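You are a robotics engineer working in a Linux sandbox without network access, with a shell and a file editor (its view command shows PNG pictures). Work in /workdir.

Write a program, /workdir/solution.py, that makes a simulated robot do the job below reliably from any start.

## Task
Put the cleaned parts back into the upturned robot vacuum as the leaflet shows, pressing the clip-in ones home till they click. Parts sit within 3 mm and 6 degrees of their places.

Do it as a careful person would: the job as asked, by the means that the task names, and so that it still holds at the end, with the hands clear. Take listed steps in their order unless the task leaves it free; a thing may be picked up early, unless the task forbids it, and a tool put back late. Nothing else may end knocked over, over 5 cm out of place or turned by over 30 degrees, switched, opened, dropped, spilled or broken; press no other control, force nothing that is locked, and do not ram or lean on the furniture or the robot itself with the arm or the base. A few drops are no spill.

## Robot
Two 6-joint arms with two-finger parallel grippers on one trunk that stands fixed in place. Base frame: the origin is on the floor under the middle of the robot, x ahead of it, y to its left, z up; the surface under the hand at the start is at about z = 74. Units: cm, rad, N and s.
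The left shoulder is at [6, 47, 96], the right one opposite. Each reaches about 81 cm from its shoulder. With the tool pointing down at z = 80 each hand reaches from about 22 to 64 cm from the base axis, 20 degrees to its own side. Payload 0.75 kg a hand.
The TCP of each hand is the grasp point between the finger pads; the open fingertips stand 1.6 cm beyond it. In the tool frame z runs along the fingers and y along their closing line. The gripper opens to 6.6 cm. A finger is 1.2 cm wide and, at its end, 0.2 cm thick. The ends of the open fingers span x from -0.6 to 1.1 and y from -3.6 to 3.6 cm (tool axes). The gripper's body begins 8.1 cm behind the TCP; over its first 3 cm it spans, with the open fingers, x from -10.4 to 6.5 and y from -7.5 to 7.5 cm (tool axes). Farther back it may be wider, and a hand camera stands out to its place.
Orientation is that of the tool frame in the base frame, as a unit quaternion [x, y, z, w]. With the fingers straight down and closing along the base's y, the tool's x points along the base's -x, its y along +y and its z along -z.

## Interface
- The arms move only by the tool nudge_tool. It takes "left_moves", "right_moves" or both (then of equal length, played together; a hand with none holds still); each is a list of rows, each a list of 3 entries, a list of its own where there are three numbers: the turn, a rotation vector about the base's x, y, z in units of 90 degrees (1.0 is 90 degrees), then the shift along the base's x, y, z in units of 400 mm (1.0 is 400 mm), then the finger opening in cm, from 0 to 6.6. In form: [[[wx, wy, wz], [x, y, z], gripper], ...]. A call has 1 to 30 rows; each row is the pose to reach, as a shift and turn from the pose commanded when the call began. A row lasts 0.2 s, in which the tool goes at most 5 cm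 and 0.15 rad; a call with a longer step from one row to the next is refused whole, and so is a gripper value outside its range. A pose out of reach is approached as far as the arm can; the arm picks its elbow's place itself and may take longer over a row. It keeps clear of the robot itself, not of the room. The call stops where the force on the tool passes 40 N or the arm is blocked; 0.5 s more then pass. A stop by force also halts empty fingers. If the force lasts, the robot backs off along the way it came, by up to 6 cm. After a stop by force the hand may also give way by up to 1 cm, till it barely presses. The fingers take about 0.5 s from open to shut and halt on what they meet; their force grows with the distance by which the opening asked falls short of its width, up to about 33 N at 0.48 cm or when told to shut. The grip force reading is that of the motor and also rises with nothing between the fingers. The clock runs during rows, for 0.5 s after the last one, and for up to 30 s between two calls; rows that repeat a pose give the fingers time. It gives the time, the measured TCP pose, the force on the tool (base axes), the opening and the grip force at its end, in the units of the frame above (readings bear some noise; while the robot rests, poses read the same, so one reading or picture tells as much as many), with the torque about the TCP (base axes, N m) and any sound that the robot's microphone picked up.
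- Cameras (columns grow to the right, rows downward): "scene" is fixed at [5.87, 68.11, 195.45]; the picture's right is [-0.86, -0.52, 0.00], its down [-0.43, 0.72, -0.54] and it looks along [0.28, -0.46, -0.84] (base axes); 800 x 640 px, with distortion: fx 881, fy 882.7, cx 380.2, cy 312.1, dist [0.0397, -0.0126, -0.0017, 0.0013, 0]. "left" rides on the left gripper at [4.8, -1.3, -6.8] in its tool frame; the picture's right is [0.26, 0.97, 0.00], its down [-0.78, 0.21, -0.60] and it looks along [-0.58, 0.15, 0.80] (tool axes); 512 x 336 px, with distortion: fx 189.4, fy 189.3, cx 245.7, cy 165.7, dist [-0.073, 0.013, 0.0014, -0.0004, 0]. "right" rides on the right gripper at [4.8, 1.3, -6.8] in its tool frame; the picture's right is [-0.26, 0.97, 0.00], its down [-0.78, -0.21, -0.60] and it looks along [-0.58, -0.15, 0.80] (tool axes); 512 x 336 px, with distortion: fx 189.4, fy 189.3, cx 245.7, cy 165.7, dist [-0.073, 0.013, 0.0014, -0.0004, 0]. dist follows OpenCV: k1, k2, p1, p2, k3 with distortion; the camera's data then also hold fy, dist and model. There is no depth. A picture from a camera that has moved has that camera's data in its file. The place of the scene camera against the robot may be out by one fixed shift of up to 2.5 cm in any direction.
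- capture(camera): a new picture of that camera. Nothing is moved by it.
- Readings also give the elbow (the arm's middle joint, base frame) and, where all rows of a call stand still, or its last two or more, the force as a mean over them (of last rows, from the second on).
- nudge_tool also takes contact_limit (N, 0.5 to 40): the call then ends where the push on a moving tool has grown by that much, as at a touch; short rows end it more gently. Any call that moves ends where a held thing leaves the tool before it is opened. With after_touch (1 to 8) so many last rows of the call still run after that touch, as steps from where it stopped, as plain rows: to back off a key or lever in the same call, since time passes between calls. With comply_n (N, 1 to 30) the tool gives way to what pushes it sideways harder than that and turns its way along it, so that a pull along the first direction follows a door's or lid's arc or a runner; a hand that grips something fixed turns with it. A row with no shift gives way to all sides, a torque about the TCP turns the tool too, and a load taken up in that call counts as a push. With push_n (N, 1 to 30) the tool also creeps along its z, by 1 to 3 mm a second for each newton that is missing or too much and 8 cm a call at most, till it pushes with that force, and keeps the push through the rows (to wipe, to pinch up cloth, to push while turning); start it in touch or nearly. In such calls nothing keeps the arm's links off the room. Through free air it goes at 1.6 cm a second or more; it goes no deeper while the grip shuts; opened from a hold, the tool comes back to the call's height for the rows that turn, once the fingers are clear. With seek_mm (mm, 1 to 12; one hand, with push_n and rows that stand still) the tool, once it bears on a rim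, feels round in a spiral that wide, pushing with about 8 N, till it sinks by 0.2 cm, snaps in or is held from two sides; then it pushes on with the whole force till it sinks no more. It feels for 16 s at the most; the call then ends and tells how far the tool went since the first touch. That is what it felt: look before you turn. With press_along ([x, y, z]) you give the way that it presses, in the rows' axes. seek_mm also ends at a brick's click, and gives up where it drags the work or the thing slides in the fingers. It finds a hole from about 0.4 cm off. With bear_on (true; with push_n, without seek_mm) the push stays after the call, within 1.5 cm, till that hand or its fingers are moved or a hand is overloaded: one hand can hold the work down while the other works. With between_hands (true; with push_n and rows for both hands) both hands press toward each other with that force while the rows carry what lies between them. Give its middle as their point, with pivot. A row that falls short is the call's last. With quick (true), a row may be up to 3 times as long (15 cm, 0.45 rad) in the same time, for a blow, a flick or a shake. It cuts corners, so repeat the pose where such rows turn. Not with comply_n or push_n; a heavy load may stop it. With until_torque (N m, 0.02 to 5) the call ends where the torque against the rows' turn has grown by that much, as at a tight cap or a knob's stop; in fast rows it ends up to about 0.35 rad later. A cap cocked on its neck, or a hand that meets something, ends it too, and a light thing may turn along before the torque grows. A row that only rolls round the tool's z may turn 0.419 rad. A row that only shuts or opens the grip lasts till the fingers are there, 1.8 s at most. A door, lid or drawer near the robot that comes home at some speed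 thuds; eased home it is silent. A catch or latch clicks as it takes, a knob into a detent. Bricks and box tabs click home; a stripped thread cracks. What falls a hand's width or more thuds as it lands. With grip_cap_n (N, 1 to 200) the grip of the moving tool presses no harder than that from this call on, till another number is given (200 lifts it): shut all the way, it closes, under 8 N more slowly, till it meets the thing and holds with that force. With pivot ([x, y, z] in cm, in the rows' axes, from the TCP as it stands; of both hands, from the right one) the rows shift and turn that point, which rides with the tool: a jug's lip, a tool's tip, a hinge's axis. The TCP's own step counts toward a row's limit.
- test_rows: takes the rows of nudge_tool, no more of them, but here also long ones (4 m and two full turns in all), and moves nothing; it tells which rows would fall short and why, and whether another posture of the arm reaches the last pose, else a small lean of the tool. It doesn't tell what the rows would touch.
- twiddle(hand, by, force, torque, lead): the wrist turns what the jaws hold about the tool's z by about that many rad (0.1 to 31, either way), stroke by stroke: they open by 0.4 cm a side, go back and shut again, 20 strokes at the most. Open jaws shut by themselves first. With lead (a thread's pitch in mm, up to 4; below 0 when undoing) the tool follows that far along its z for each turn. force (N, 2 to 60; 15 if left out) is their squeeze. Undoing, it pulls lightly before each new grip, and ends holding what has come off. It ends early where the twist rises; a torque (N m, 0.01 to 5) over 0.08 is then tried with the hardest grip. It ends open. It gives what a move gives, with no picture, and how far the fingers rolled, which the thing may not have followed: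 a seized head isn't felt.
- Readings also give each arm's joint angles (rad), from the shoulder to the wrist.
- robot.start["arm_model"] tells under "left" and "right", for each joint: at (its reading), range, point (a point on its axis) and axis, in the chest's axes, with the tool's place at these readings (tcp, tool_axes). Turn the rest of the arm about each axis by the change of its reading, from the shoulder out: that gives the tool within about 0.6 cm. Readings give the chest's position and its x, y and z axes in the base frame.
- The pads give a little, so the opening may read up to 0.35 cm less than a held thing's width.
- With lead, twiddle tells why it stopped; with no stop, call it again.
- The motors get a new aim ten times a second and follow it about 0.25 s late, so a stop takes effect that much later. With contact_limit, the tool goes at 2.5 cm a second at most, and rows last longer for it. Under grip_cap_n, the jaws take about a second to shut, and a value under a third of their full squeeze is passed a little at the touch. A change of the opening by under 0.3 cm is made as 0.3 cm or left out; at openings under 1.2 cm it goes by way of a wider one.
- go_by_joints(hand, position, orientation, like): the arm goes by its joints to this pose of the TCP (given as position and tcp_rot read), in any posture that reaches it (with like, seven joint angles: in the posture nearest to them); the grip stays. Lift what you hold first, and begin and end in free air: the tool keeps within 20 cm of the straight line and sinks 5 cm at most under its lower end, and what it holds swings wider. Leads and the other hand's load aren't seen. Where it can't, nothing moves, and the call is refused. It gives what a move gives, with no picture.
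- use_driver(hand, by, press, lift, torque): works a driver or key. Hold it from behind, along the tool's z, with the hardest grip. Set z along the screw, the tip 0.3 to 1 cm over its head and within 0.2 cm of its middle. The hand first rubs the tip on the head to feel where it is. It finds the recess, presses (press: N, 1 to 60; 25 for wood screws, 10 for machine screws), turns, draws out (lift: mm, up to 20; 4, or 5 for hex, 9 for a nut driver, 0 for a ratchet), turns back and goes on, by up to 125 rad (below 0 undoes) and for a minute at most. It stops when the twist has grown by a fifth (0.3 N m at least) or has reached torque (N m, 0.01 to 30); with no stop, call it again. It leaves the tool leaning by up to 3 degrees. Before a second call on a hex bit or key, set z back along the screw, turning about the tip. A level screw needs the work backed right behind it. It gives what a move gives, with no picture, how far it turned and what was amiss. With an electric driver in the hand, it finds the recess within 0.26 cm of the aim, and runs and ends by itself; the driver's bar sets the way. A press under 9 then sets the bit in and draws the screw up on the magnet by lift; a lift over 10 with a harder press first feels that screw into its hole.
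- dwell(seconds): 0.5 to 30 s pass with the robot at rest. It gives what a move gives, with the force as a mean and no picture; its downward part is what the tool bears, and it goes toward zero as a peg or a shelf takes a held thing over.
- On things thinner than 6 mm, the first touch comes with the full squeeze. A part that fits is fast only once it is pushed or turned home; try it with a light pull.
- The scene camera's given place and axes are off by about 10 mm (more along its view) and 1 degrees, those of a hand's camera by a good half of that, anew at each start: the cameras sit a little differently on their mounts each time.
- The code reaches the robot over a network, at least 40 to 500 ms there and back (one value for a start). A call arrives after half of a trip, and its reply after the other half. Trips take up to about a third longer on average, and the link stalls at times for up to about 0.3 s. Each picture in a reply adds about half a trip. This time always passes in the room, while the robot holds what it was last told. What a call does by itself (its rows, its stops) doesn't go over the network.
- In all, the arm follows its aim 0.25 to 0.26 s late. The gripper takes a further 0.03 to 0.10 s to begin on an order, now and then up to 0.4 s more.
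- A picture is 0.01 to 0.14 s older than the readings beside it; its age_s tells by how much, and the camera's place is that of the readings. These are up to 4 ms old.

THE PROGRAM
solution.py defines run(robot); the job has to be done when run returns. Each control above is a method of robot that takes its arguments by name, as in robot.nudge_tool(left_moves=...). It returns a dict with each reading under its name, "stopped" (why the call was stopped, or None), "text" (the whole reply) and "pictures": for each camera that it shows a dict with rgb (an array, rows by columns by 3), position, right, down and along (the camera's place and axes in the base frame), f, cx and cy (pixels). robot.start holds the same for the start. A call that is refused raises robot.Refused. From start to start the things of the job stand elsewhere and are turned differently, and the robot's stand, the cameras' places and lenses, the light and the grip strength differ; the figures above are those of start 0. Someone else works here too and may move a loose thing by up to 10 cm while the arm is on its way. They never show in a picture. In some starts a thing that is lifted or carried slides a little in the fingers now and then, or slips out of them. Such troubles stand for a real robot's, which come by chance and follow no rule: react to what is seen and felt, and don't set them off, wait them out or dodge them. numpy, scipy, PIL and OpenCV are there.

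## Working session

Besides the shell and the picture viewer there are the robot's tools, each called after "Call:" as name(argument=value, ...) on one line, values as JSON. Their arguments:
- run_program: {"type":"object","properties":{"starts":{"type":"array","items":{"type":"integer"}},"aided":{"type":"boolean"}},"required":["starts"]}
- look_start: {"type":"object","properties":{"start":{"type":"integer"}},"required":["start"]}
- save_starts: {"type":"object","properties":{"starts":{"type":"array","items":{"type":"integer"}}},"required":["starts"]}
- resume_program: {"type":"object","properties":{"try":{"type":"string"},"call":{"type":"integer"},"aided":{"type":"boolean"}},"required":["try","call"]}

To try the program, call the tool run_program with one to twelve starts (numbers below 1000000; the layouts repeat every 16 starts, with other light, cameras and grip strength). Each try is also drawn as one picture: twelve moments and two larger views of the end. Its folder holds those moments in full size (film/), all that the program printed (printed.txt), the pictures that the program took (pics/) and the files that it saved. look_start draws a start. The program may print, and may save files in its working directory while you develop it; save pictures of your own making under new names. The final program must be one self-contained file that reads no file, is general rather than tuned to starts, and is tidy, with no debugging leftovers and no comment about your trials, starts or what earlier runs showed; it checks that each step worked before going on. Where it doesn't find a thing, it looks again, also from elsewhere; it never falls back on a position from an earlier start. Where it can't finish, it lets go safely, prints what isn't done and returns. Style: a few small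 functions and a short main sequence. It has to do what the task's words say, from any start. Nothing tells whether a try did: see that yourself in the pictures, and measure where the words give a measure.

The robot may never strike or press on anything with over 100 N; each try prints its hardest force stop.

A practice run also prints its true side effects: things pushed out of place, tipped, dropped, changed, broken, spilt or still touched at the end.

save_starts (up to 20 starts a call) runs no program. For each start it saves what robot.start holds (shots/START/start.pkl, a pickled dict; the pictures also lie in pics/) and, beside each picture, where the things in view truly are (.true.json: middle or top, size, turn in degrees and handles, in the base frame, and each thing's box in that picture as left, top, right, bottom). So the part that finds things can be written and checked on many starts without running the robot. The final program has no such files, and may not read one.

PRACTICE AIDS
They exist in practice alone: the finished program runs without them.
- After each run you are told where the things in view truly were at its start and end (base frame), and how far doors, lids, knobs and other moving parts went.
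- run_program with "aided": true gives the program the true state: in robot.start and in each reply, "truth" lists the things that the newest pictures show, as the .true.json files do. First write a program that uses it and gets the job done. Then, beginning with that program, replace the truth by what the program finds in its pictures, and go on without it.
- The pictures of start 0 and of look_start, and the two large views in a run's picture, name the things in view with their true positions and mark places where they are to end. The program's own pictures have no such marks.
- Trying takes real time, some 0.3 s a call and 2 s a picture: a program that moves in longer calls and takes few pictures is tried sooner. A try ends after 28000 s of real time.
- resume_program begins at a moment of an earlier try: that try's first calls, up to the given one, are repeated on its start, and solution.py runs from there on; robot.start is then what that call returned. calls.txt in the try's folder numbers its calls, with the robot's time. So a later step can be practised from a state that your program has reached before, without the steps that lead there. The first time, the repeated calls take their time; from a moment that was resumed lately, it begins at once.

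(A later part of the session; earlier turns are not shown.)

```bash
cd /workdir; cat src/i_find.py src/h_arm.py
```

```text
# ---------------------------------------------------------------- finding the parts

CELL = 0.3


class Part:
    """A part and where it lies; None while that is not known."""

    def __init__(self, kind):
        self.kind, self.place, self.last_seen = kind, None, None
        self.at_bay = self.seated = False

    def lose(self):
        self.last_seen, self.place = self.place[:3, 3], None

    @property
    def on_table(self):
        return self.place is not None and self.place[2, 3] < TABLE + 2.5

    @property
    def top(self):
        """A point in the middle of the side that is up."""
        size = self.kind.size
        return apply(self.place, size * Z) if self.place[2, 2] > 0.7 else apply(self.place, size * Z / 3) + size[0] / 2 * Z


class Bench:
    """What is known of the table: the vacuum, the parts, and the lines round all that lay on it at first."""

    def __init__(self, arms):
        self.arms, self.deck, self.home = {arm.side: arm for arm in arms}, None, None
        self.parts, self.load, self.bounds, self.surveys = [Part(step.kind) for step in STEPS], None, None, 0

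    def use(self, side):
        """Hand over to this arm, with the other one out of its way."""
        for arm in self.arms.values():
            if arm.side != side:
                arm.park()
        return self.arms[side]

    def holder(self, step):
        return next((part for part in self.parts if part.kind is step.within), None)

    def seat(self, step, like=None):
        """Where a step's part is to sit; of the two ways round, the one that is more like the given pose."""
        seat = (self.holder(step).place if step.within else self.deck) @ step.seat
        return seat if like is None or like[:3, 0] @ seat[:3, 0] > 0 or len(step.kind.turns) == 1 else seat @ spin(Z, 180)

    def obstacles(self, *but):
        return [(HULL, self.deck)] + [(part.kind.shape, part.place) for part in self.parts if part.place is not None and part not in but]

    def room(self, points, *but):
        return np.min([shape.room(apply(inv(place), points)) for shape, place in self.obstacles(*but)], axis=0)

    def hiders(self, picture, *but):
        return [(shape, T, 0.0) for shape, T in self.obstacles(*but)[1:] if np.linalg.norm(T[:3, 3] - picture.place[:3, 3]) < 50]

    def mark_bounds(self):
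        shapes = [(CASING, self.deck), *self.obstacles()[1:]]
        self.bounds = ConvexHull(np.vstack([apply(place, shape.rows[:, :3])[:, :2] for shape, place in shapes])).equations

    def inset(self, points):
        """How far the table surely reaches all round these points."""
        return -(points[..., :2] @ self.bounds[:, :2].T + self.bounds[:, 2]).max(-1)

    def ground(self, point):
        """The height of the table or the deck under a point."""
        return TABLE + DECK_HEIGHT * (np.linalg.norm(point[:2] - self.deck[:2, 3]) < RADIUS + 0.8)

    @property
    def clicked(self):
        """Whether a click has been heard during the present step."""
        return any(arm.clicked for arm in self.arms.values())

    @property
    def casing(self):
        return [(CASING, self.deck, 0.0)]


def resting(place, shift=1.0, turn=8.0):
    """The information matrix for a loose part: level on the table, but maybe propped up on the vacuum."""
    return lying(place, shift, turn) if place[2, 3] < TABLE + 2.5 else loose((shift, shift, 0.4), (5, 5, turn), place)


def top_view(pictures, points, hiders):
    """For each picture, which of these points it shows from above, their colours, and how much they count."""
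    for picture in pictures:
        steep = unit(picture.place[:3, 3] - points)[:, 2]
        near = np.flatnonzero(steep > 0.6)
        seen, px = picture.shows(points[near], hiders)
        x, y = np.round(px[seen]).astype(int).T
        yield near[seen], picture.rgb[y, x], np.float32(steep[near[seen]] ** 6)


def tone_map(views, tone, grid):
    """How much each place has the tone. A dark part, unlike a shadow or the floor, is also much darker than what lies around it."""
    sums = np.zeros((3, grid.size // 3))
    for cells, rgb, weight in views:
        sums[:, cells] += weight * np.array([likeness(rgb, TONES[tone], 1.3)[0], rgb.mean(1), np.ones(len(rgb))])
    like, grey = np.float32(sums[:2] / (sums[2] + 1e-6)).reshape(2, *grid.shape[:2])
    around = cv2.morphologyEx(cv2.GaussianBlur(grey, (0, 0), 1), cv2.MORPH_CLOSE, cv2.getStructuringElement(cv2.MORPH_ELLIPSE, (33, 33)))
    return like * np.clip((0.75 - grey / (around + 0.05)) / 0.3, 0, 1) if tone == DARK else like


def footprint(size, turn):
    """A template that asks for a rectangle's tone within it and against that tone around it."""
    line = steps(np.ceil((np.hypot(*size) / 2 + 1.5) / CELL) * CELL, CELL)
    out = (np.abs(apply(spin(Z, -turn), lattice(line, line, [0]))[:, :2]) - np.array(size) / 2).max(1).reshape(len(line), -1)
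    inner, ring = out < 0, (out > 0.5) & (out < 1.4)
    return np.float32(inner / inner.sum() - ring / ring.sum())


def candidates(kind, rest, tones, grid, count):
    """Places where the map of the kind's tone looks most like its footprint."""
    size = np.abs(rest[:2, :3]) @ kind.size if kind.blob is None else kind.blob
    turns = np.arange(0, 180, 12)
    scores = np.array([cv2.filter2D(tones, -1, footprint(size, turn), borderType=cv2.BORDER_REPLICATE) for turn in turns])
    best = scores.max(0)
    for _ in range(count):
        at = np.unravel_index(best.argmax(), best.shape)
        if best[at] < 0.08:
            return
        yield pose(grid[at]) @ spin(Z, turns[scores[:, at[0], at[1]].argmax()]) @ rest
        best[np.linalg.norm(grid - grid[at], axis=-1) < max(size) / 2 + 1] = 0


def good_views(kind, place, pictures, hiders):
    """The pictures that show most of a part, the best first."""
    points = apply(place, lattice(*[np.linspace(-0.5, 0.5, 3)] * 2, (0.5, 1)) * kind.size)
    shares = [picture.shows(points, hiders)[0].mean() for picture in pictures]
    worth = [share ** 2 * unit(p.place[:3, 3] - place[:3, 3])[2] / np.linalg.norm(p.place[:3, 3] - place[:3, 3])
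             for p, share in zip(pictures, shares)]
    return [pictures[k] for k in np.argsort(worth)[::-1] if shares[k] > 0.6 and worth[k] > 0.4 * max(worth)][:3]


def shades(picture, place, points):
    """How bright these points of a part look; not a number where the picture doesn't show them."""
    seen, px = picture.shows(apply(place, points))
    return np.where(seen, picture.sample(px[None])[0].mean(1), np.nan)


def floor_label(place, pictures):
    """How little blue the floor looks in the cassette's half for the filters, which bears a white label."""
    points, blue = apply(place, lattice(steps(2, 0.5) + 2.93, steps(1.5, 0.5), [0.3])), [0.5]
    for picture in pictures:
        seen, px = picture.shows(points, [(CASSETTE.shape, place, 0.0)])
        blue += list(likeness(picture.sample(px[None])[0], TONES[STEEL], 1.3)[0][seen])
    return -np.mean(blue)


def lettering(place, pictures):
    """How much ink the battery's label has in the half where its long word should stand."""
    points = lattice(np.arange(-1.8, -0.25, 0.1), (-0.55, -0.1, 0, 0.1, 0.55), [2.03])
    columns = np.vstack([shades(picture, place, points).reshape(-1, 5) for picture in pictures])
    ink = 1 - columns[:, 1:4].mean(1) / columns[:, ::4].mean(1)
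    return np.mean([0.2, *ink[np.isfinite(ink)]])


def vanes(place, pictures):
    """How sharply a roller's vanes show along the V that they should form."""
    x, turn = np.meshgrid(steps(5.5, 0.25), steps(44, 4))
    turn = np.radians(turn + 3.2 * (np.abs(x) - 2.8))
    points = np.stack([x, 1.25 * np.sin(turn), 1.4 + 1.25 * np.cos(turn)], -1).reshape(-1, 3)
    jumps = [np.diff(np.log(0.02 + shades(picture, place, points)).reshape(x.shape), axis=0) for picture in pictures]
    return np.nan_to_num(np.vstack(jumps)).clip(-0.15, 0.15).mean(1).var()


WAY_ROUND = {CASSETTE: floor_label, BATTERY: lettering, GREEN_ROLLER: vanes, RED_ROLLER: vanes}


def examine(kind, place, pictures, hiders, span=0.6, turns=(0,)):
    """Fit a part in the picture that shows it best, and judge that fit by the others too. None if none shows it."""
    views = good_views(kind, place, pictures, hiders)
    if not views:
        return None
    fit = views[0].search(kind.shape, place, resting(place), span, turns, hiders)
    fits = [fit] + [picture.fit(kind.shape, fit.place, lying(fit.place, 0.25, 2), hiders, (4, 3, 2)) for picture in views[1:]]
    fit.quality = sum(f.quality * f.amount for f in fits) / (sum(f.amount for f in fits) + 1e-6) / kind.usual
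    if kind in WAY_ROUND:
        fit.place = max(fit.place, fit.place @ spin(Z, 180), key=lambda place: WAY_ROUND[kind](place, views))
    return fit


def overlap(kind, place, other):
    points = apply(inv(other.place) @ place, lattice(*[(-0.3, 0, 0.3)] * 2, [0.5]) * kind.size)
    return np.any(np.all(np.abs(points - other.kind.size * Z / 2) < other.kind.size / 2 + [0, 0, 1], axis=1))


def lidless(kind, place, picture):
    """Whether a fit of the lid is in truth the open cassette, which has the same outline but no plain top."""
    top = shades(picture, place, lattice(*[steps(0.35, 0.1)] * 2, [1]) * kind.size)
    return kind is LID and np.isfinite(top).any() and np.nanstd(top) > 0.22 * np.nanmean(top)


def stands_out(bench, kind, place, picture):
    """Whether a fit on the deck rests there and covers some of the plain deck, so that it isn't just a dark bay."""
    points = apply(place, lattice(*[np.linspace(-0.4, 0.4, 5)] * 2, (0.2, 0.8)) * kind.size)
    eye, local = (apply(inv(bench.deck), p) for p in (picture.place[:3, 3], points))
    behind = eye + (local - eye) * eye[2] / (eye[2] - local[:, 2:])
    plain = np.all([(np.abs(behind[:, :2] - np.mean(bay, 1)) > np.ptp(bay, axis=1) / 2 + 0.3).any(1) for bay in BAYS], axis=0)
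    seen, px = picture.shows(points[plain])
    covered = likeness(picture.sample(px[None])[0], TONES[DARK], 1.3)[0][seen] if seen.any() else np.zeros(1)
    if kind.tone != DARK:
        return not lidless(kind, place, picture)
    return local[:, 2].min() < 2.2 and plain.mean() > 0.3 and covered.mean() > 0.6


def sightings(bench, kinds, pictures, ground):
    """Fits for parts of these kinds that lie on the table, or on the deck if that is the ground."""
    eyes, views = np.array([picture.place[:2, 3] for picture in pictures]), {}
    xs, ys = (np.arange(low - 24, high + 30, CELL) for low, high in zip(eyes.min(0), eyes.max(0)))
    grid = lattice(xs, ys, [ground]).reshape(len(xs), len(ys), 3)
    for kind, rest in [(kind, rest) for kind in kinds for rest in kind.rests]:
        height = round(np.abs(rest[2, :3]) @ kind.size - 0.3)
        if height not in views:
            views[height] = list(top_view(pictures, grid.reshape(-1, 3) + height * Z, bench.casing))
        for place in candidates(kind, rest, tone_map(views[height], kind.tone, grid), grid, 8 if kind.tone == DARK else 4):
            span, turns = (1.2, kind.doubt(rest)) if ground == TABLE else (3.5, range(0, 180 if rest[2, 2] > 0.5 else 360, 7))
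            fit = examine(kind, place, pictures, bench.casing, span, turns)
            if fit is not None and fit.quality > 0.65 and bench.ground(fit.place[:3, 3]) == ground:
                if ground == TABLE or stands_out(bench, kind, fit.place, good_views(kind, place, pictures, bench.casing)[0]):
                    yield fit, kind


def take_stock(bench, pictures):
    """Bring the loose parts' places up to date, and look for those whose place isn't known."""
    for part in bench.parts:
        if part.on_table:
            fit = examine(part.kind, part.place, pictures, bench.casing + bench.hiders(pictures[0], part))
            if fit is not None and fit.quality > 0.55:
                part.place = fit.place
            elif fit is not None:
                part.lose()
    missing = [part for part in bench.parts if part.place is None]
    fallen = {part.kind for part in missing if part.last_seen is not None and part.last_seen[2] > TABLE + 3}
    found = [*sightings(bench, {part.kind for part in missing}, pictures, TABLE), *sightings(bench, fallen, pictures, TABLE + DECK_HEIGHT)]
    for fit, kind in sorted(found, key=lambda pair: -pair[0].quality):
        wanted = [part for part in missing if part.kind is kind and part.place is None]
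        if wanted and not any(overlap(kind, fit.place, other) for other in bench.parts if other.place is not None):
            wanted[0].place = fit.place
    return found


def photograph(bench, side, targets, distance):
    """Pictures of these points, from above."""
    arm, pictures = bench.use(side), []
    arm.opening = WIDE
    for target in targets:
        choices = [arm.facing(target, distance + more, 0, pitch) for more in (0, 7) for pitch in (5, 15, 25, 35, 45, -10, -25)]
        choices = [T for T in choices if strain(side, T) < 6 and STAND.room(apply(T, np.r_[BODY, finger_points(WIDE)])).min() > 2]
        if choices:
            arm.travel(choices[0])
            pictures.append(arm.look())
    return pictures


def survey(bench):
    """Look over the whole table on both sides of the vacuum; each later time from closer by and from other places."""
    pictures, again = [], bench.surveys > 0
    middle = bench.deck[:3, 3] - DECK_HEIGHT * Z + again * 3 * NOISE[bench.surveys] * [1, 1, 0]
    around = [(x, y) for k, y in enumerate((52, 36, 21)) for x in (-15, 2, 19)[::1 - 2 * (k % 2)]] + [(-19, 5)]
    for side in SHOULDER:
        pictures += photograph(bench, side, [middle + (x, -MIRROR[side] * y, 0) for x, y in around], 25 if again else 30)
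    bench.surveys += 1
    take_stock(bench, pictures)


def nearer_side(point):
    return "left" if point[1] > 0 else "right"


def look_around(bench, point, offsets, distance):
    pictures = photograph(bench, nearer_side(point), np.array(offsets) + (*point[:2], bench.ground(point)), distance)
    if pictures:
        take_stock(bench, pictures)


def locate(bench, part):
    """Look where a part lies now. What has gone from its place is sought close by, and this part then all over the table."""
    if part.on_table:
        look_around(bench, part.place[:3, 3], [(0, 0, 0)], 22)
    for other in bench.parts:
        for offsets in ([(0, 0, 0)], [(6, 8, 0), (6, -8, 0), (-7, 0, 0)]):
            if other.place is None and other.last_seen is not None:
                look_around(bench, other.last_seen, offsets, 26)
        if other is not part:
            other.last_seen = None
    if part.place is None:
        survey(bench)
    if part.place is None:
        raise Trouble(f"the {part.kind.name} was not found")


# ---------------------------------------------------------------- moving an arm

PLAY = np.radians([0.3, 0.6, 0.52, 0.15, 0.14, 0.2])    # friction lets a joint trail its command by about this much
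STIFFNESS = np.array([43, 265, 227, 10, 50, 10]) * 100  # N cm for each radian
CRUISE = 87.5                                           # what a hand carries travels above this height
RANDOM = np.random.default_rng(0)
NOISE = RANDOM.normal(size=(1500, 3))


class Arm:
    """One arm with its camera. Its tool pose is the true one: the readings with the joints' zero errors added."""

    def __init__(self, robot, side):
        self.robot, self.side, self.opening, self.clicked, self.parked = robot, side, WIDE, False, False
        self.least_width = None     # while they hold a part, the fingers are at least this far apart
        self.zero, self.mount = np.zeros(6), nominal_mount(side)
        self.play, self.slack, self.way = PLAY.copy(), np.zeros(6), np.zeros(6)
        self.whites = [table_white(robot.start["pictures"][side]["rgb"])]
        self.read(robot.start)

    @property
    def tool(self):
        return forward(self.side, self.q + self.zero)

    @property
    def aim(self):
        """The joint angles that are being commanded."""
        return self.q + self.slack

    def read(self, reply):
        self.counts = np.delete(reply[self.side + "_joint angles"], 2)
        self.q = inverse(self.side, pose(reply[self.side + "_position"], forward(self.side, self.counts)[:3, :3]), UPPER_ARM + FOREARM)
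        self.stopped = reply.get("stopped")
        self.width, self.force = reply[self.side + "_gripper_width"], np.array(reply[self.side + "_ft_force"])

    def rows(self, begin, poses):
        return [[list(untwist(T @ inv(begin))[3:] / (np.pi / 2)), list((T - begin)[:3, 3] / 40), float(self.opening)] for T in poses]

    def send(self, poses, **options):
        """Command these poses, one a row. Tells whether all rows were run."""
        poses, self.parked = [forward(self.side, self.aim), *poses], False
        for first in range(0, len(poses) - 1, 20):
            try:
                reply = self.robot.nudge_tool(**{self.side + "_moves": self.rows(poses[first], poses[first + 1:first + 21])}, **options)
            except self.robot.Refused as refusal:
                raise Trouble(f"a move was refused: {refusal}") from None
            self.read(reply)
            self.clicked |= any(sound in str(reply.get("heard")) for sound in ("snap", "click"))
            if self.least_width is not None and (self.width < self.least_width or "left the tool" in str(self.stopped)):
                self.slack, self.least_width = np.zeros(6), None
                raise Trouble("a part is no longer in the fingers")
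            if self.stopped or any("out of reach" in key for key in reply):
                self.slack = np.zeros(6)
                return False
        return True

    def nudge(self, end, rows, **options):
        """Change the command in a straight line, and keep track of where each joint's command lies within its play."""
        before, start, begin = self.counts, self.q, forward(self.side, self.aim)
        change = untwist(inv(begin) @ end)
        if not self.send([begin @ twist(change * min(1, k / rows)) for k in range(1, rows + 2)], **options):
            return False
        moved = self.counts - before
        slack, sure, way = inverse(self.side, end, UPPER_ARM + FOREARM) - start - moved, np.abs(moved) > np.radians(0.13), np.sign(moved)
        turned = sure & (way == -self.way) & (np.abs(moved).max() < 0.04)
        self.play = np.clip(self.play + turned * 0.2 * (slack * way - self.play), 0.6 * PLAY, 1.6 * PLAY)
        stuck = np.abs(slack) > self.play + np.radians(0.08)
        self.slack = np.where(sure, way * self.play, np.clip(slack, -self.play, self.play) - stuck * np.sign(slack) * np.radians(0.06))
        self.way = np.where(sure, way, self.way)
        return True

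    def follow(self, stops, pace=3.0):
        """Go through these true joint angles, taking up each joint's play where it starts or turns back."""
        here, slack, path = self.q + self.zero, self.slack, [self.aim]
        for stop in stops:
            slack = np.where(np.abs(stop - here) > np.radians(0.05), np.sign(stop - here) * self.play, slack)
            begin, end, here = path[-1], stop - self.zero + slack, stop
            poses = forward(self.side, np.linspace(begin, end, 9))
            far, turn = np.max([apart(a, b) for a, b in zip(poses, poses[1:])], axis=0) * 8
            path += list(np.linspace(begin, end, 1 + int(np.ceil(max(far / pace, turn / (2.4 * pace), 1e-6))))[1:])
        if not self.send(forward(self.side, np.array(path[1:] + path[-1:]))):
            return False
        self.slack, self.way = slack, np.sign(slack)
        return True

    def slide(self, goal, pace=2.0):
        """Go to a pose nearby in a straight line."""
        begin = self.tool
        n = 1 + int(apart(begin, goal)[0] / pace)
        return self.follow([inverse(self.side, begin @ twist(untwist(inv(begin) @ goal) * k / n)) for k in range(1, n + 1)], pace)

    def path_to(self, goal, load):
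        """Joint angles on the way up, over and down to a pose."""
        points = np.r_[finger_points(self.opening), BODY, load]

        def lifted(T):
            return raised(T, max(0, CRUISE - apply(T, points)[:, 2].min()))

        def upward(T):
            return [raised(T, h) for h in np.linspace(0, (lifted(T) - T)[2, 3], 5)]

        ends = inverse(self.side, np.array([lifted(self.tool), lifted(goal)]), 58)
        over = [lifted(T) for T in forward(self.side, np.linspace(*ends, 2 + int(np.abs(ends[1] - ends[0]).max() / 0.22)))]
        poses = upward(self.tool)[1:] + over[1:-1] + upward(goal)[::-1]
        poses = [T for T, last in zip(poses, [self.tool] + poses) if sum(apart(T, last)) > 0.01]
        return [inverse(self.side, T, 58.3) for T in poses[:-1]] + [inverse(self.side, goal, 59.2)]

    def travel(self, goal, load=np.zeros((0, 3))):
        """Go to a pose over all that stands on the table. load holds points of what the hand carries, in the tool's frame."""
        for _ in range(3):
            far, turn = apart(self.tool, goal)
            if self.slide(goal) if far < 4 and turn < 12 else self.follow(self.path_to(goal, load)):
                return
            if self.stopped:
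                break
        raise Trouble(f"the {self.side} arm was stopped on its way")

    def shift(self, by, rows=1, **options):
        """Shift the commanded pose without turning it."""
        return self.nudge(pose(by) @ forward(self.side, self.aim), rows, **options)

    def command_for(self, move, point, scale):
        """The commanded shift that, given the joints' play, moves a point of the tool by so much."""
        J = jacobian(self.side, self.q + self.zero)
        joints = np.linalg.inv(J)[:, :3]
        J[:3] += np.cross(J[3:].T, self.tool[:3, :3] @ point).T
        scale, best = np.r_[scale, np.radians([1.5, 1.5, 0.6])], np.asarray(move)
        J, wanted = J / scale[:, None], np.r_[move, 0, 0, 0] / scale
        for spread in (0.5, 0.2, 0.06, 0.02):
            tries = np.r_[[best], best + spread * NOISE]
            pull = self.slack + tries @ joints.T
            slack = np.clip(pull, -self.play, self.play)
            doubt = 0.08 * (slack - self.slack) * (np.abs(slack) > 0.7 * self.play)
            cost = (((pull - slack) @ J.T - wanted) ** 2).sum(1) + doubt ** 2 @ (J ** 2).sum(0) + ((tries - move) ** 2).sum(1)
            best = tries[cost.argmin()]
        return best

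    def steer(self, move, point):
        """Move a point of the tool a little by a plain shift, which the arm makes finely."""
        return self.shift(self.command_for(move, point, np.array([0.045, 0.045, 0.1])))

    def approach(self, goal, points, within):
        """Bring these points of the tool's frame down to their places on a slant, so that no joint has to turn back.

        Commanded turns are coarse, so it may take a few goes till they are all within so far of their places."""
        slant, middle = Z + 0.3 * unit(np.cross(Z, goal[:3, 3] - SHOULDER[self.side])), np.mean(points, axis=0)

        def errors():
            return apply(goal, points) - apply(self.tool, points)

        for slack in within * np.array([1, 1.15, 1.35, 1.7, 2.3, 9]):
            self.follow([inverse(self.side, pose(k * slant) @ goal) for k in (2.9, 2.3, 1.7)], 1.0)
            askew, free = errors() - errors().mean(0), self.force[2]
            if np.abs(askew[:, :2]).max() > 0.8 * slack or np.abs(askew[:, 2]).max() > 2.5 * slack:
                continue
            for _ in range(12):
                off = errors().mean(0)
                if self.force[2] > max(free, 2) + 6:
                    return
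                if off[2] > 0.1 or (off[2] > -0.15 and np.abs(errors()[:, :2]).max() < slack):
                    break
                step = np.clip(-0.5 * off[2], 0.05, 0.4)
                if not self.steer(np.r_[off[:2] * min(1, 1.4 * step / max(-off[2], 0.01)), -step], middle):
                    break
            if np.abs(errors()[:, :2]).max() < slack:
                return

    def lower(self, goal, point=TIP * Z):
        """Lower a point of the tool to its place, or until something bears it. Tells how far above the place it is."""
        wound, free = 0.0, self.force[2]
        for _ in range(30):
            before = apply(self.tool, point)
            off = apply(goal, point) - before
            if off[2] > -0.06 or wound > 1.5 or (wound > 0.3 and self.force[2] > free + 3.5):
                break
            step = np.clip(-0.7 * off[2], 0.12, 0.35)
            if wound < 0.3:
                self.steer(np.r_[np.clip(off[:2], -0.12, 0.12), -step], point)
            else:
                self.shift(-step * Z)
            sunk = (before - apply(self.tool, point))[2]
            wound = max(0.0, wound + step - sunk - 0.03) * (sunk < 0.8 * step)
            free += 0.4 * (self.force[2] - free) * (sunk > 0.6 * step)
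        above = (apply(self.tool, point) - apply(goal, point))[2]
        if wound > 0.3:
            self.shift(min(wound, 0.6) * Z)
        return above

    def lean(self, force):
        """Change the command by as much as makes the soft joints push with this much more force."""
        J, begin = jacobian(self.side, self.q + self.zero), forward(self.side, self.aim)
        x = J @ (J[:3].T @ force / STIFFNESS)
        rows = 1 + int(np.linalg.norm(x[:3]) / 0.5 + np.linalg.norm(x[3:]) / 0.05)
        return self.nudge(pose(begin[:3, 3] + x[:3], twist(x)[:3, :3] @ begin[:3, :3]), rows)

    def grip(self, opening, rows=4, **options):
        self.opening = opening
        self.shift(np.zeros(3), rows - 1, **options)

    def look(self):
        data = self.robot.capture(camera=self.side)["pictures"][self.side]
        self.whites.append(table_white(data["rgb"]))
        picture = Picture(data, np.percentile(self.whites[:25], 65, axis=0), self.tool @ self.mount)
        picture.blocks = [(finger_lumps(self.width), self.tool, 0.1)]
        return picture

    def facing(self, target, distance, roll=0, pitch=0, turn=0):
        """The tool pose that shows the target above the fingers, leaning against the arm's own plane."""
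        way = np.asarray(target) - SHOULDER[self.side]
        T = spin(Z, np.degrees(np.arctan2(way[1], way[0]))) @ spin(X, roll) @ spin(Y, -pitch) @ DOWN @ spin(Z, turn)
        return pose(target - apply(T @ self.mount, distance * unit(np.array([0, -0.4, 1])))) @ T

    def park(self):
        if not self.parked:
            self.travel(pose((33, -48 * MIRROR[self.side], 99)) @ DOWN)
        self.parked = True
```

```bash
cd /workdir; cat src/j_handle.py src/k_main.py
```

```text
# ---------------------------------------------------------------- handling a part

PADS = pose((0.3, 0, 1.2))      # where the fingers pinch, in the tool's frame


class Load:
    """A part in a hand: its pose in the tool's frame."""

    def __init__(self, arm, part, grasp):
        self.arm, self.part, self.grasp, self.origin = arm, part, grasp, part.place
        off = untwist(inv(arm.tool) @ part.place @ grasp.tool)
        self.held = twist(off * [1, 0, 1, 1, 1, 1]) @ inv(grasp.tool)
        self.shape = part.kind.shape
        if part.kind is FOAM:
            self.shape = slab(*np.where(np.abs(self.held[1, :2]) > 0.7, arm.width + 0.05, FOAM.size[:2]) / 2, FOAM.size[2], 0.08, DARK)
        self.quality, arm.least_width = 0.0, 0.5 * grasp.width - 0.07
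        part.lose()

    @property
    def place(self):
        return self.arm.tool @ self.held

    @property
    def points(self):
        return apply(self.held, lattice(*[(-0.5, 0.5)] * 2, (0, 1)) * self.part.kind.size)

    @property
    def tipped(self):
        return apart(self.held @ self.grasp.tool, pose())[1] > 11

    def tool_for(self, place):
        return place @ inv(self.held)

    def fit(self, picture, hiders, shift, turn, slip=pose()):
        held = slip @ inv(PADS) @ self.held
        return picture.fit(self.shape, self.arm.tool @ PADS @ held, hinged(shift, turn, held), hiders, (6, 4, 3, 2))

    def check(self, picture, hiders=(), margin=0.05):
        """Refit the part in the hand. It is taken as slid or tipped between the pads only if that fits much better, and about as well."""
        usual, first, down = self.part.kind.usual, not self.quality, -self.arm.tool[2, :3] * [1, 0, 1]
        best = still = self.fit(picture, hiders, *(((0.1, 0.03, 0.12), (0.6, 1.2, 0.6)) if first else (0.015, 0.15)))

        def merit(fit):
            return fit.quality if fit is still else fit.quality - margin * usual - max(self.quality - fit.quality, 0)

        for tip in (0, -9, 9, -18, 18):
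            slips = [pose(shift) @ spin(Y, tip) for shift in (0 * down, 0.55 * down, tip / 40 * X, -tip / 40 * X)[:4 if tip else 2]]
            best = max([best, *(self.fit(picture, hiders, (0.25, 0.005, 0.25), (0.05, 5, 0.05), slip) for slip in slips)], key=merit)
            if best.quality > 0.8 * usual:
                break
        if best.quality > 0.45 * usual and (first or best is not still):
            self.held, self.quality = inv(self.arm.tool) @ best.place, self.quality or min(best.quality, 0.9 * usual)
        return best


def find_again(bench, picture, part):
    """Refit a part in a close picture. False if it isn't about where it was."""
    kind, hiders = part.kind, bench.casing + bench.hiders(picture, part)
    on_deck = np.abs(apply(inv(bench.deck) @ part.place, kind.corners[::2])[:, 2]).max() < 0.3
    info = lying(part.place) if part.on_table else loose((0.3, 0.3, 0.06), (0.3, 0.3, 3), part.place) if on_deck else loose(0.3, 3)
    turns = range(-90, 90, 10) if kind is CASTER and part.place[2, 2] > 0.99 else (-5, 0, 5)
    fit = picture.search(kind.shape, part.place, info, 0.9, turns, hiders, 6)
    if fit.quality > 0.55 * kind.usual:
        part.place = fit.place
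    return fit.quality > 0.55 * kind.usual


def find_deck_again(bench, picture, step):
    """Refit the vacuum, which may slide on the table, and the cassette if the step is about that."""
    held = [(bench.load.shape, bench.load.place, 0.1)] if bench.load else []
    hiders = held + [(shape, T, 0.25 * (shape is not WHEEL.shape)) for shape, T, _ in bench.hiders(picture)]
    level = pose((*bench.deck[:2, 3], TABLE + DECK_HEIGHT)) @ spin(Z, heading(bench.deck))
    fit = picture.fit(DECK, level, loose((0.2, 0.2, 0.1), (0.3, 0.3, 0.5)), hiders, (8, 5, 3, 2))
    for span, poor, gain in ((3, 0.6, 0.08), (6, 0.45, 0.25)):
        other = picture.search(DECK, level, lying(level), span, steps(3 * span, 3), hiders) if fit.quality < poor else fit
        fit = other if other.quality > fit.quality + gain else fit
    if fit.quality > 0.45 and fit.amount > 30:
        for part in bench.parts:
            if part.seated:
                part.place = fit.place @ inv(bench.deck) @ part.place
        bench.deck = fit.place
    if step.within:
        holder = bench.holder(step)
        info = loose((0.05, 0.05, 0.05), (0.2, 0.2, 0.4))
        holder.place = picture.fit(holder.kind.shape, holder.place, info, bench.casing + bench.hiders(picture, holder) + held, (4, 3, 2)).place
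    return fit


def pick(bench, side, part, grasp):
    """Take a part into the hand. False if it no longer lies as the grasp was planned for."""
    arm, planned = bench.use(side), part.place
    arm.opening = WIDE
    arm.travel(raised(planned @ grasp.tool, 3.5 + part.kind.size[2] / 2))
    if not find_again(bench, arm.look(), part):
        part.lose()
        return False
    if apart(planned, part.place)[0] > 1.2 or apart(planned, part.place)[1] > 8:
        return False
    goal, arm.opening = part.place @ grasp.tool, grasp.opening
    tips = finger_points(grasp.opening)[:8]
    over = apply(part.place, part.kind.corners)[:, 2].max() - apply(goal, tips)[:, 2].min()
    arm.approach(raised(goal, np.clip(over, 0, 2.5) + 0.3), tips, 0.22)
    if arm.lower(goal) > (0.65 if part.kind is CASSETTE else 0.3):
        raise Trouble(f"the fingers met something above the {part.kind.name}")
    arm.grip(0, 7, grip_cap_n=12 if part.kind is FOAM else 200)
    bench.load = Load(arm, part, grasp)
    arm.slide(raised(arm.tool, 3))
    picture = arm.look()
    bench.load.check(picture, bench.hiders(picture))
    return True


def let_go(bench):
    """Open the fingers and lift them off. The part stays where it is."""
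    load, arm, bench.load = bench.load, bench.load.arm, None
    load.part.place, arm.least_width = load.place, None
    arm.grip(load.grasp.release, 4)
    arm.slide(raised(arm.tool, 2), 1.0)
    arm.opening = WIDE
    arm.slide(raised(arm.tool, 2.5))


def put_down(bench, place):
    """Set the part down. If it has tipped in the fingers, it is set on its edge and left to settle."""
    load, arm = bench.load, bench.load.arm

    def tool_at(height):
        level = load.tool_for(place)
        tool = place @ load.grasp.tool if load.tipped else level
        return raised(tool, height + apply(level, load.points)[:, 2].min() - apply(tool, load.points)[:, 2].min())

    arm.travel(tool_at(3), load.points)
    load.check(arm.look())
    arm.approach(tool_at(0.5), load.points, 0.3)
    if arm.lower(tool_at(-0.2), load.held[:3, 3]) > 1.2 and place is not load.origin:
        raise Trouble(f"something is in the way of the {load.part.kind.name}")
    let_go(bench)
    load.part.place = place


def insert(bench, step, turn):
    """Lower the part into its bay and let go. If it lands on the rim, lift it, look and aim anew."""
    load, arm, underside = bench.load, bench.load.arm, step.kind.corners[::2]

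    def tool_at(height, aside=np.zeros(3)):
        return load.tool_for(pose(height * Z + aside) @ bench.seat(step) @ spin(Z, turn))

    def look(margin):
        picture = arm.look()
        load.check(picture, [(step.walls, bench.seat(step), 0.0)] + bench.hiders(picture), margin)
        find_deck_again(bench, picture, step)

    arm.travel(tool_at(step.rim + 2.5), load.points)
    for attempt in range(4):
        look(0.05)
        if load.tipped:
            raise Trouble(f"the {step.kind.name} has tipped in the fingers")
        aside = 0.03 * attempt * RANDOM.normal(size=3) * [1, 1, 0]
        arm.approach(tool_at(step.rim + 0.3, aside), apply(load.held, underside), 0.075)
        tips = apply(inv(load.held), finger_points(arm.width)[:8])[:, 2].min()
        release = max(step.release, min(step.rim + 0.1 - tips, step.rim - 0.25))
        arm.lower(tool_at(release, aside), load.held[:3, 3])
        look(0.17)
        if apply(inv(bench.seat(step)) @ load.place, underside)[:, 2].max() < max((release + step.rim) / 2 + 0.04, step.rim - 0.6):
            return let_go(bench)
        arm.slide(raised(arm.tool, 2.7), 1.0)
    raise Trouble(f"the {step.kind.name} does not go into its place")


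def touch_pose(bench, point, part=None):
    """The arm and the pose with which shut fingers best press down on a point."""
    choices, obstacles = [], bench.obstacles(part)[int(HULL.room(apply(inv(bench.deck), point)) < 0):]
    tip = lattice((-0.16, 0.82), (-0.19, 0.19), [TIP])
    for side in SHOULDER:
        way = point - SHOULDER[side]
        for pitch, turn in [(pitch, turn) for pitch in np.arange(0, 56, 3) for turn in (0, 90, -90)]:
            T = spin(Z, np.degrees(np.arctan2(way[1], way[0]))) @ spin(Y, -pitch) @ DOWN @ spin(Z, turn)
            corners = apply(T, tip)
            T = pose(point - corners[corners[:, 2] < corners[:, 2].min() + 0.1].mean(0)) @ T
            cost = strain(side, T) + (pitch / 25) ** 2 + 0.5 * bench.arms[side].parked
            if part and part.kind is CASSETTE:      # across its thin dividing wall
                cost -= 8 * abs(T[:3, 0] @ part.place[:3, 0])
            choices.append((cost + crowding(raised(T, 0.3)[None], [0], obstacles)[0], side, T))
    cost, side, T = min(choices, key=lambda choice: choice[0])
    if not np.isfinite(cost):
        raise Trouble("no fingertip reaches the place to press")
    return side, T


def touch(bench, point, part, clear, depth=0.8):
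    """Bring shut fingers down on a point from so high. Gives the arm, the fingertip and how high it found the point."""
    side, goal = touch_pose(bench, point, part)
    arm, tip = bench.use(side), apply(inv(goal), point)
    arm.opening = 0
    arm.travel(raised(goal, clear))
    arm.approach(raised(goal, 0.6), [tip], 0.12)
    return arm, tip, arm.lower(raised(goal, -depth), tip) - depth


def press(bench, step, part):
    """Feel how high a part lies at its bay, and press it home. Tells whether it is there."""
    part.place, force = bench.seat(step, part.place), 0
    arm, tip, height = touch(bench, part.top, part, step.rim + 2)
    most = (34 if step.clips else 14 * (height > 0.3)) * (-0.6 < height < max(0.5, step.rim - 0.8))
    while not bench.clicked and force < 1.6 * most and np.linalg.norm(arm.force) < most:
        force = force + 3.5 if arm.lean(-3.5 * Z) else np.inf
    height = min(height, (apply(arm.tool, tip) - part.top)[2])
    if 0 < force < np.inf:
        arm.lean(force * Z)
    arm.slide(raised(arm.tool, 2.5 + max(0, step.rim - part.kind.size[2])), 1.0)
    if height < -0.6 and not force:
        part.lose()
        raise Trouble(f"the {part.kind.name} is not in its bay")
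    return bench.clicked if step.clips else height < 0.35


def stroke(arm, shifts):
    """Move a fingertip that bears lightly on a part through these shifts, and lift it off."""
    arm.send([pose(shift) @ forward(arm.side, arm.aim) for shift in shifts], push_n=5, press_along=[0, 0, -1])
    arm.slide(raised(arm.tool, 5), 1.0)


def drag(bench, part, by):
    """Draw a part over the table with a fingertip on its top, as far as the wrist allows."""
    arm, _, _ = touch(bench, part.top, part, 3)
    by = by * next((share for share in (1, 0.8, 0.6, 0.4) if np.isfinite(strain(arm.side, pose(share * by) @ arm.tool))), 0.3)
    stroke(arm, np.linspace(0 * by, by, 2 + 2 * int(np.linalg.norm(by))))
    part.place = pose(by) @ part.place
    part.lose()


def rub(bench, step, part):
    """Work a part that can't be gripped toward its bay and round about there, so that it drops in."""
    way = (bench.seat(step) - part.place)[:3, 3] * [1, 1, 0]
    by = unit(way) * min(np.linalg.norm(way), 3)
    arm, _, _ = touch(bench, part.top, part, 3)
    stroke(arm, [by * min(1, k / 6) + min(k / 8, 1.1, (19 - k) / 2) * spin(Z, 45 * k)[:3, 0] for k in range(20)])
    part.place, part.at_bay = pose(by) @ part.place, np.linalg.norm(way) < 3
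    if not part.at_bay:
        part.lose()


def pull_vacuum(bench, step):
    """Hook a fingertip into the right wheel's bay, and draw the vacuum a little way toward that arm."""
    arm, tip, _ = touch(bench, apply(bench.deck, (11.2, -1.5, -1.5)), None, 4, 0)
    way = unit((SHOULDER[arm.side] - apply(arm.tool, tip)) * [1, 1, 0])
    find_deck_again(bench, arm.look(), step)
    before = (bench.home, bench.deck)
    for _ in range(14):
        if any(apart(place, bench.deck)[0] > 2.8 or apart(place, bench.deck)[1] > 15 for place in before):
            break
        arm.shift(0.8 * way, 2)
        find_deck_again(bench, arm.look(), step)
    arm.shift(-1.5 * way, 2)
    arm.slide(raised(arm.tool, 4.5), 1.0)


# ---------------------------------------------------------------- the job

SHIFTS = np.array([far * spin(Z, turn)[:3, 0] for far in (4, 7, 10, 13) for turn in range(0, 360, 20)])


def room_after(bench, part, shifts):
    """How much room a part on the table would have after each of these shifts."""
    body = apply(part.place, lattice(*[np.linspace(-0.5, 0.5, 5)] * 2, (0, 1)) * part.kind.size) * [1, 1, 0] + (TABLE + 0.9) * Z
    return bench.room(body + shifts[..., None, :], part).min(-1)


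def resting_spots(bench, part):
    """Places where a part can be put down to be taken another way or by the other hand; none out by the leaflet."""
    kind, room = part.kind, np.hypot(*part.kind.size[:2]) / 2 + 1
    spots = lattice(np.arange(20, bench.deck[0, 3] + 13, 3.9), steps(78, 3.9), [TABLE])
    spots = spots[(bench.inset(spots) > room - 2) & (STAND.room(spots + 7 * Z) > room) & (bench.room(spots + 0.9 * Z, part) > room + 0.5)]
    places = [pose(spot) @ spin(Z, turn) @ rest for spot in spots[::1 + len(spots) // 70] for turn in range(0, 360, 30) for rest in kind.rests]
    if part.on_table and len(spots) < 8:
        shifts = SHIFTS[(bench.inset(part.top + SHIFTS) > 2) & (STAND.room(part.top + SHIFTS) > room)]
        places += [pose(shift) @ part.place for shift in shifts[room_after(bench, part, shifts) > 1.5]]
    if kind is WHEEL:
        places += [bench.deck @ pose((x, -6.4, 0)) @ spin(Z, turn) for x in (-8.3, 8.3) for turn in (90, 270)]
    return places


def goals_of(bench, step, seat=None):
    return [raised((bench.seat(step) if seat is None else seat) @ spin(Z, turn), step.release) for turn in step.kind.turns]


def choose_route(bench, step, part, shunned):
    """The hand and grasp for the next move, where it takes the part, and its turn if that is into the bay."""
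    goals = goals_of(bench, step)
    route = plan_route(step.kind, part.place, goals, resting_spots(bench, part), bench.obstacles(part), shunned)
    if route:
        side, grasp, place = route[0]
        return side, grasp, place, next((turn for turn, goal in zip(step.kind.turns, goals) if goal is place), None)


def choose_drag(bench, step, part):
    """The shift over the table that best brings a part within reach and clear of its neighbours."""
    room = room_after(bench, part, SHIFTS[:, None] * np.linspace(0, 1, 6)[:, None])
    cost = reach_costs(part.kind, [pose(shift) @ part.place for shift in SHIFTS])
    cost = (cost + reach_costs(part.kind, goals_of(bench, step)).min(0).clip(max=8)).min(1)
    cost += 0.15 * np.linalg.norm(SHIFTS, axis=1) + (3 - room[:, -1]).clip(0) + 20 * (min(room[0, 0], 0.8) - room.min(1)).clip(0)
    cost += (8 - STAND.room(part.top + SHIFTS + 4 * Z)).clip(0)
    cost[bench.inset(part.top + SHIFTS) < 1] = np.inf
    if not np.isfinite(cost.min()):
        raise Trouble(f"no way was found to bring the {part.kind.name} to its place")
    return SHIFTS[cost.argmin()]


def far_off(bench):
    """Whether the cassette's bay lies at the very end of the arms' reach."""
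    seat = next(bench.seat(step) for step in STEPS if step.kind is CASSETTE)
    return max(reach_costs(step.kind, goals_of(bench, step, seat @ step.seat)).min() for step in STEPS if step.within) > 1.7


def look_at_bay(bench, step, part):
    """A close picture of a part's bay, and its seat there."""
    side = next(arm.side for arm in bench.arms.values() if not arm.parked)
    picture, = photograph(bench, side, [apply(bench.seat(step), step.rim * Z)], 17) or [bench.use(side).look()]
    find_deck_again(bench, picture, step)
    return picture, bench.seat(step, part.place)


def turn_on_stub(bench, step, part):
    """By how many degrees a brush has turned on its round stub."""
    picture, seat = look_at_bay(bench, step, part)
    fit = picture.search(step.kind.shape, raised(seat, 0.1), lying(seat, 0.3), 0.3, steps(40, 5), bench.hiders(picture, part))
    part.place = fit.place if fit.quality > 0.6 * step.kind.usual else seat
    return abs(heading(inv(seat) @ part.place))


def lies_in_bay(bench, step, part):
    """Look how a part lies that was let go at its bay: level in it, on its rim or with one side down."""
    kind, (picture, seat) = step.kind, look_at_bay(bench, step, part)
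    starts = [seat, raised(seat, step.rim / 2), raised(seat, step.rim), part.place]
    for way, share in [(way, share) for way in (X, -X, Y, -Y) for share in (0.5, 1)]:
        half = np.abs(way) @ kind.corners[-1]
        tilt = min(np.degrees(np.arctan(share * step.rim / half / 2)), 25)
        starts.append(seat @ pose(0.4 * way + (step.rim - half * np.sin(np.radians(tilt))) * Z) @ spin(np.cross(way, Z), tilt))
    hiders = [(step.walls, seat, 0.0)] + bench.hiders(picture, part)
    fits = [picture.fit(kind.shape, start, loose(0.25, 2.5), hiders, (8, 5, 3, 2)) for start in starts]
    fits.append(picture.search(kind.shape, raised(seat, step.rim), loose(0.25, 2.5), 3, steps(24, 6), hiders))
    for fit in fits:
        fit.quality *= not lidless(kind, fit.place, picture)
    fit = max(fits, key=lambda fit: fit.quality * min(1, fit.amount / 25) + 0.06 * (fit is fits[0]) - 0.06 * (fit is fits[-1]))
    part.place = fit.place
    if fit.quality < 0.5 * kind.usual:
        part.lose()
        return False
    return (apply(inv(seat) @ fit.place, kind.corners) - kind.corners)[:, 2].max() < 0.6


def free_hands(bench, step):
    """Put back what is still held after trouble. What has slipped out over its bay may lie in it."""
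    load = bench.load
    if load and load.arm.least_width is not None:
        put_down(bench, load.origin)
    elif load:
        part, bench.load = load.part, None
        part.place, part.at_bay = load.place, np.linalg.norm((load.place - bench.seat(step))[:2, 3]) < max(2, 0.3 * part.kind.size[0])
        if not part.at_bay:
            part.lose()


def take_up(bench, step, part, shunned):
    """Get the part into a hand. Gives the move that it was taken for, or None if it is to be looked at again."""
    for _ in range(3):
        move = choose_route(bench, step, part, shunned)
        if move is None:
            return drag(bench, part, choose_drag(bench, step, part)) if part.on_table else rub(bench, step, part)
        shunned.append(move[:2])
        if pick(bench, move[0], part, move[1]):
            return move
        shunned.pop()
        if part.place is None:
            return None


def bring(bench, step, part, shunned):
    """Move the part once: into its bay, or to where it can be taken better."""
    locate(bench, part)
    move = take_up(bench, step, part, shunned)
    if move is not None and move[3] is None:
        put_down(bench, move[2])
        shunned.pop()
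    elif move is not None:
        insert(bench, step, move[3])
        part.at_bay = True


def send_home(bench, step, part, troubles):
    part.at_bay = False
    if step.kind is BRUSH and troubles < 5 and turn_on_stub(bench, step, part) > 4.5:
        raise Trouble("the side brush has turned on its stub")
    for _ in range(2):
        if press(bench, step, part):
            return
        if not lies_in_bay(bench, step, part):
            raise Trouble(f"the {part.kind.name} lies askew")
    print(f"the {part.kind.name} lies in its place, but was not felt to go home")


def do_step(bench, step):
    part = next(part for part in bench.parts if part.kind is step.kind and not part.seated)
    shunned, troubles = [], 0
    for arm in bench.arms.values():
        arm.clicked = False
    if step.kind is CASSETTE and far_off(bench):
        pull_vacuum(bench, step)
    for _ in range(26):
        try:
            free_hands(bench, step)
            if part.at_bay:
                send_home(bench, step, part, troubles)
                part.seated = True
                return
            bring(bench, step, part, shunned)
        except Trouble as trouble:
            print(trouble)
            troubles += 1
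            if troubles > 7:
                break
    raise Trouble(f"the {step.kind.name} could not be brought to its place")


def leave(bench, step):
    """Put down what a hand still holds, and take both hands away."""
    for action in (lambda: free_hands(bench, step), lambda: bench.load and let_go(bench), *(arm.park for arm in bench.arms.values())):
        try:
            action()
        except Trouble as trouble:
            print(trouble)


def run(robot):
    bench, left = Bench([Arm(robot, side) for side in SHOULDER]), list(STEPS)
    try:
        bench.deck = bench.home = calibrate(bench.arms.values())
        for _ in range(2):
            if any(part.place is None for part in bench.parts):
                survey(bench)
        bench.mark_bounds()
        while left:
            do_step(bench, left[0])
            left.pop(0)
    except Trouble as trouble:
        print(f"Stopped: {trouble}. Not done: {', '.join(step.kind.name for step in left)}.")
    leave(bench, (left or STEPS)[0])
```

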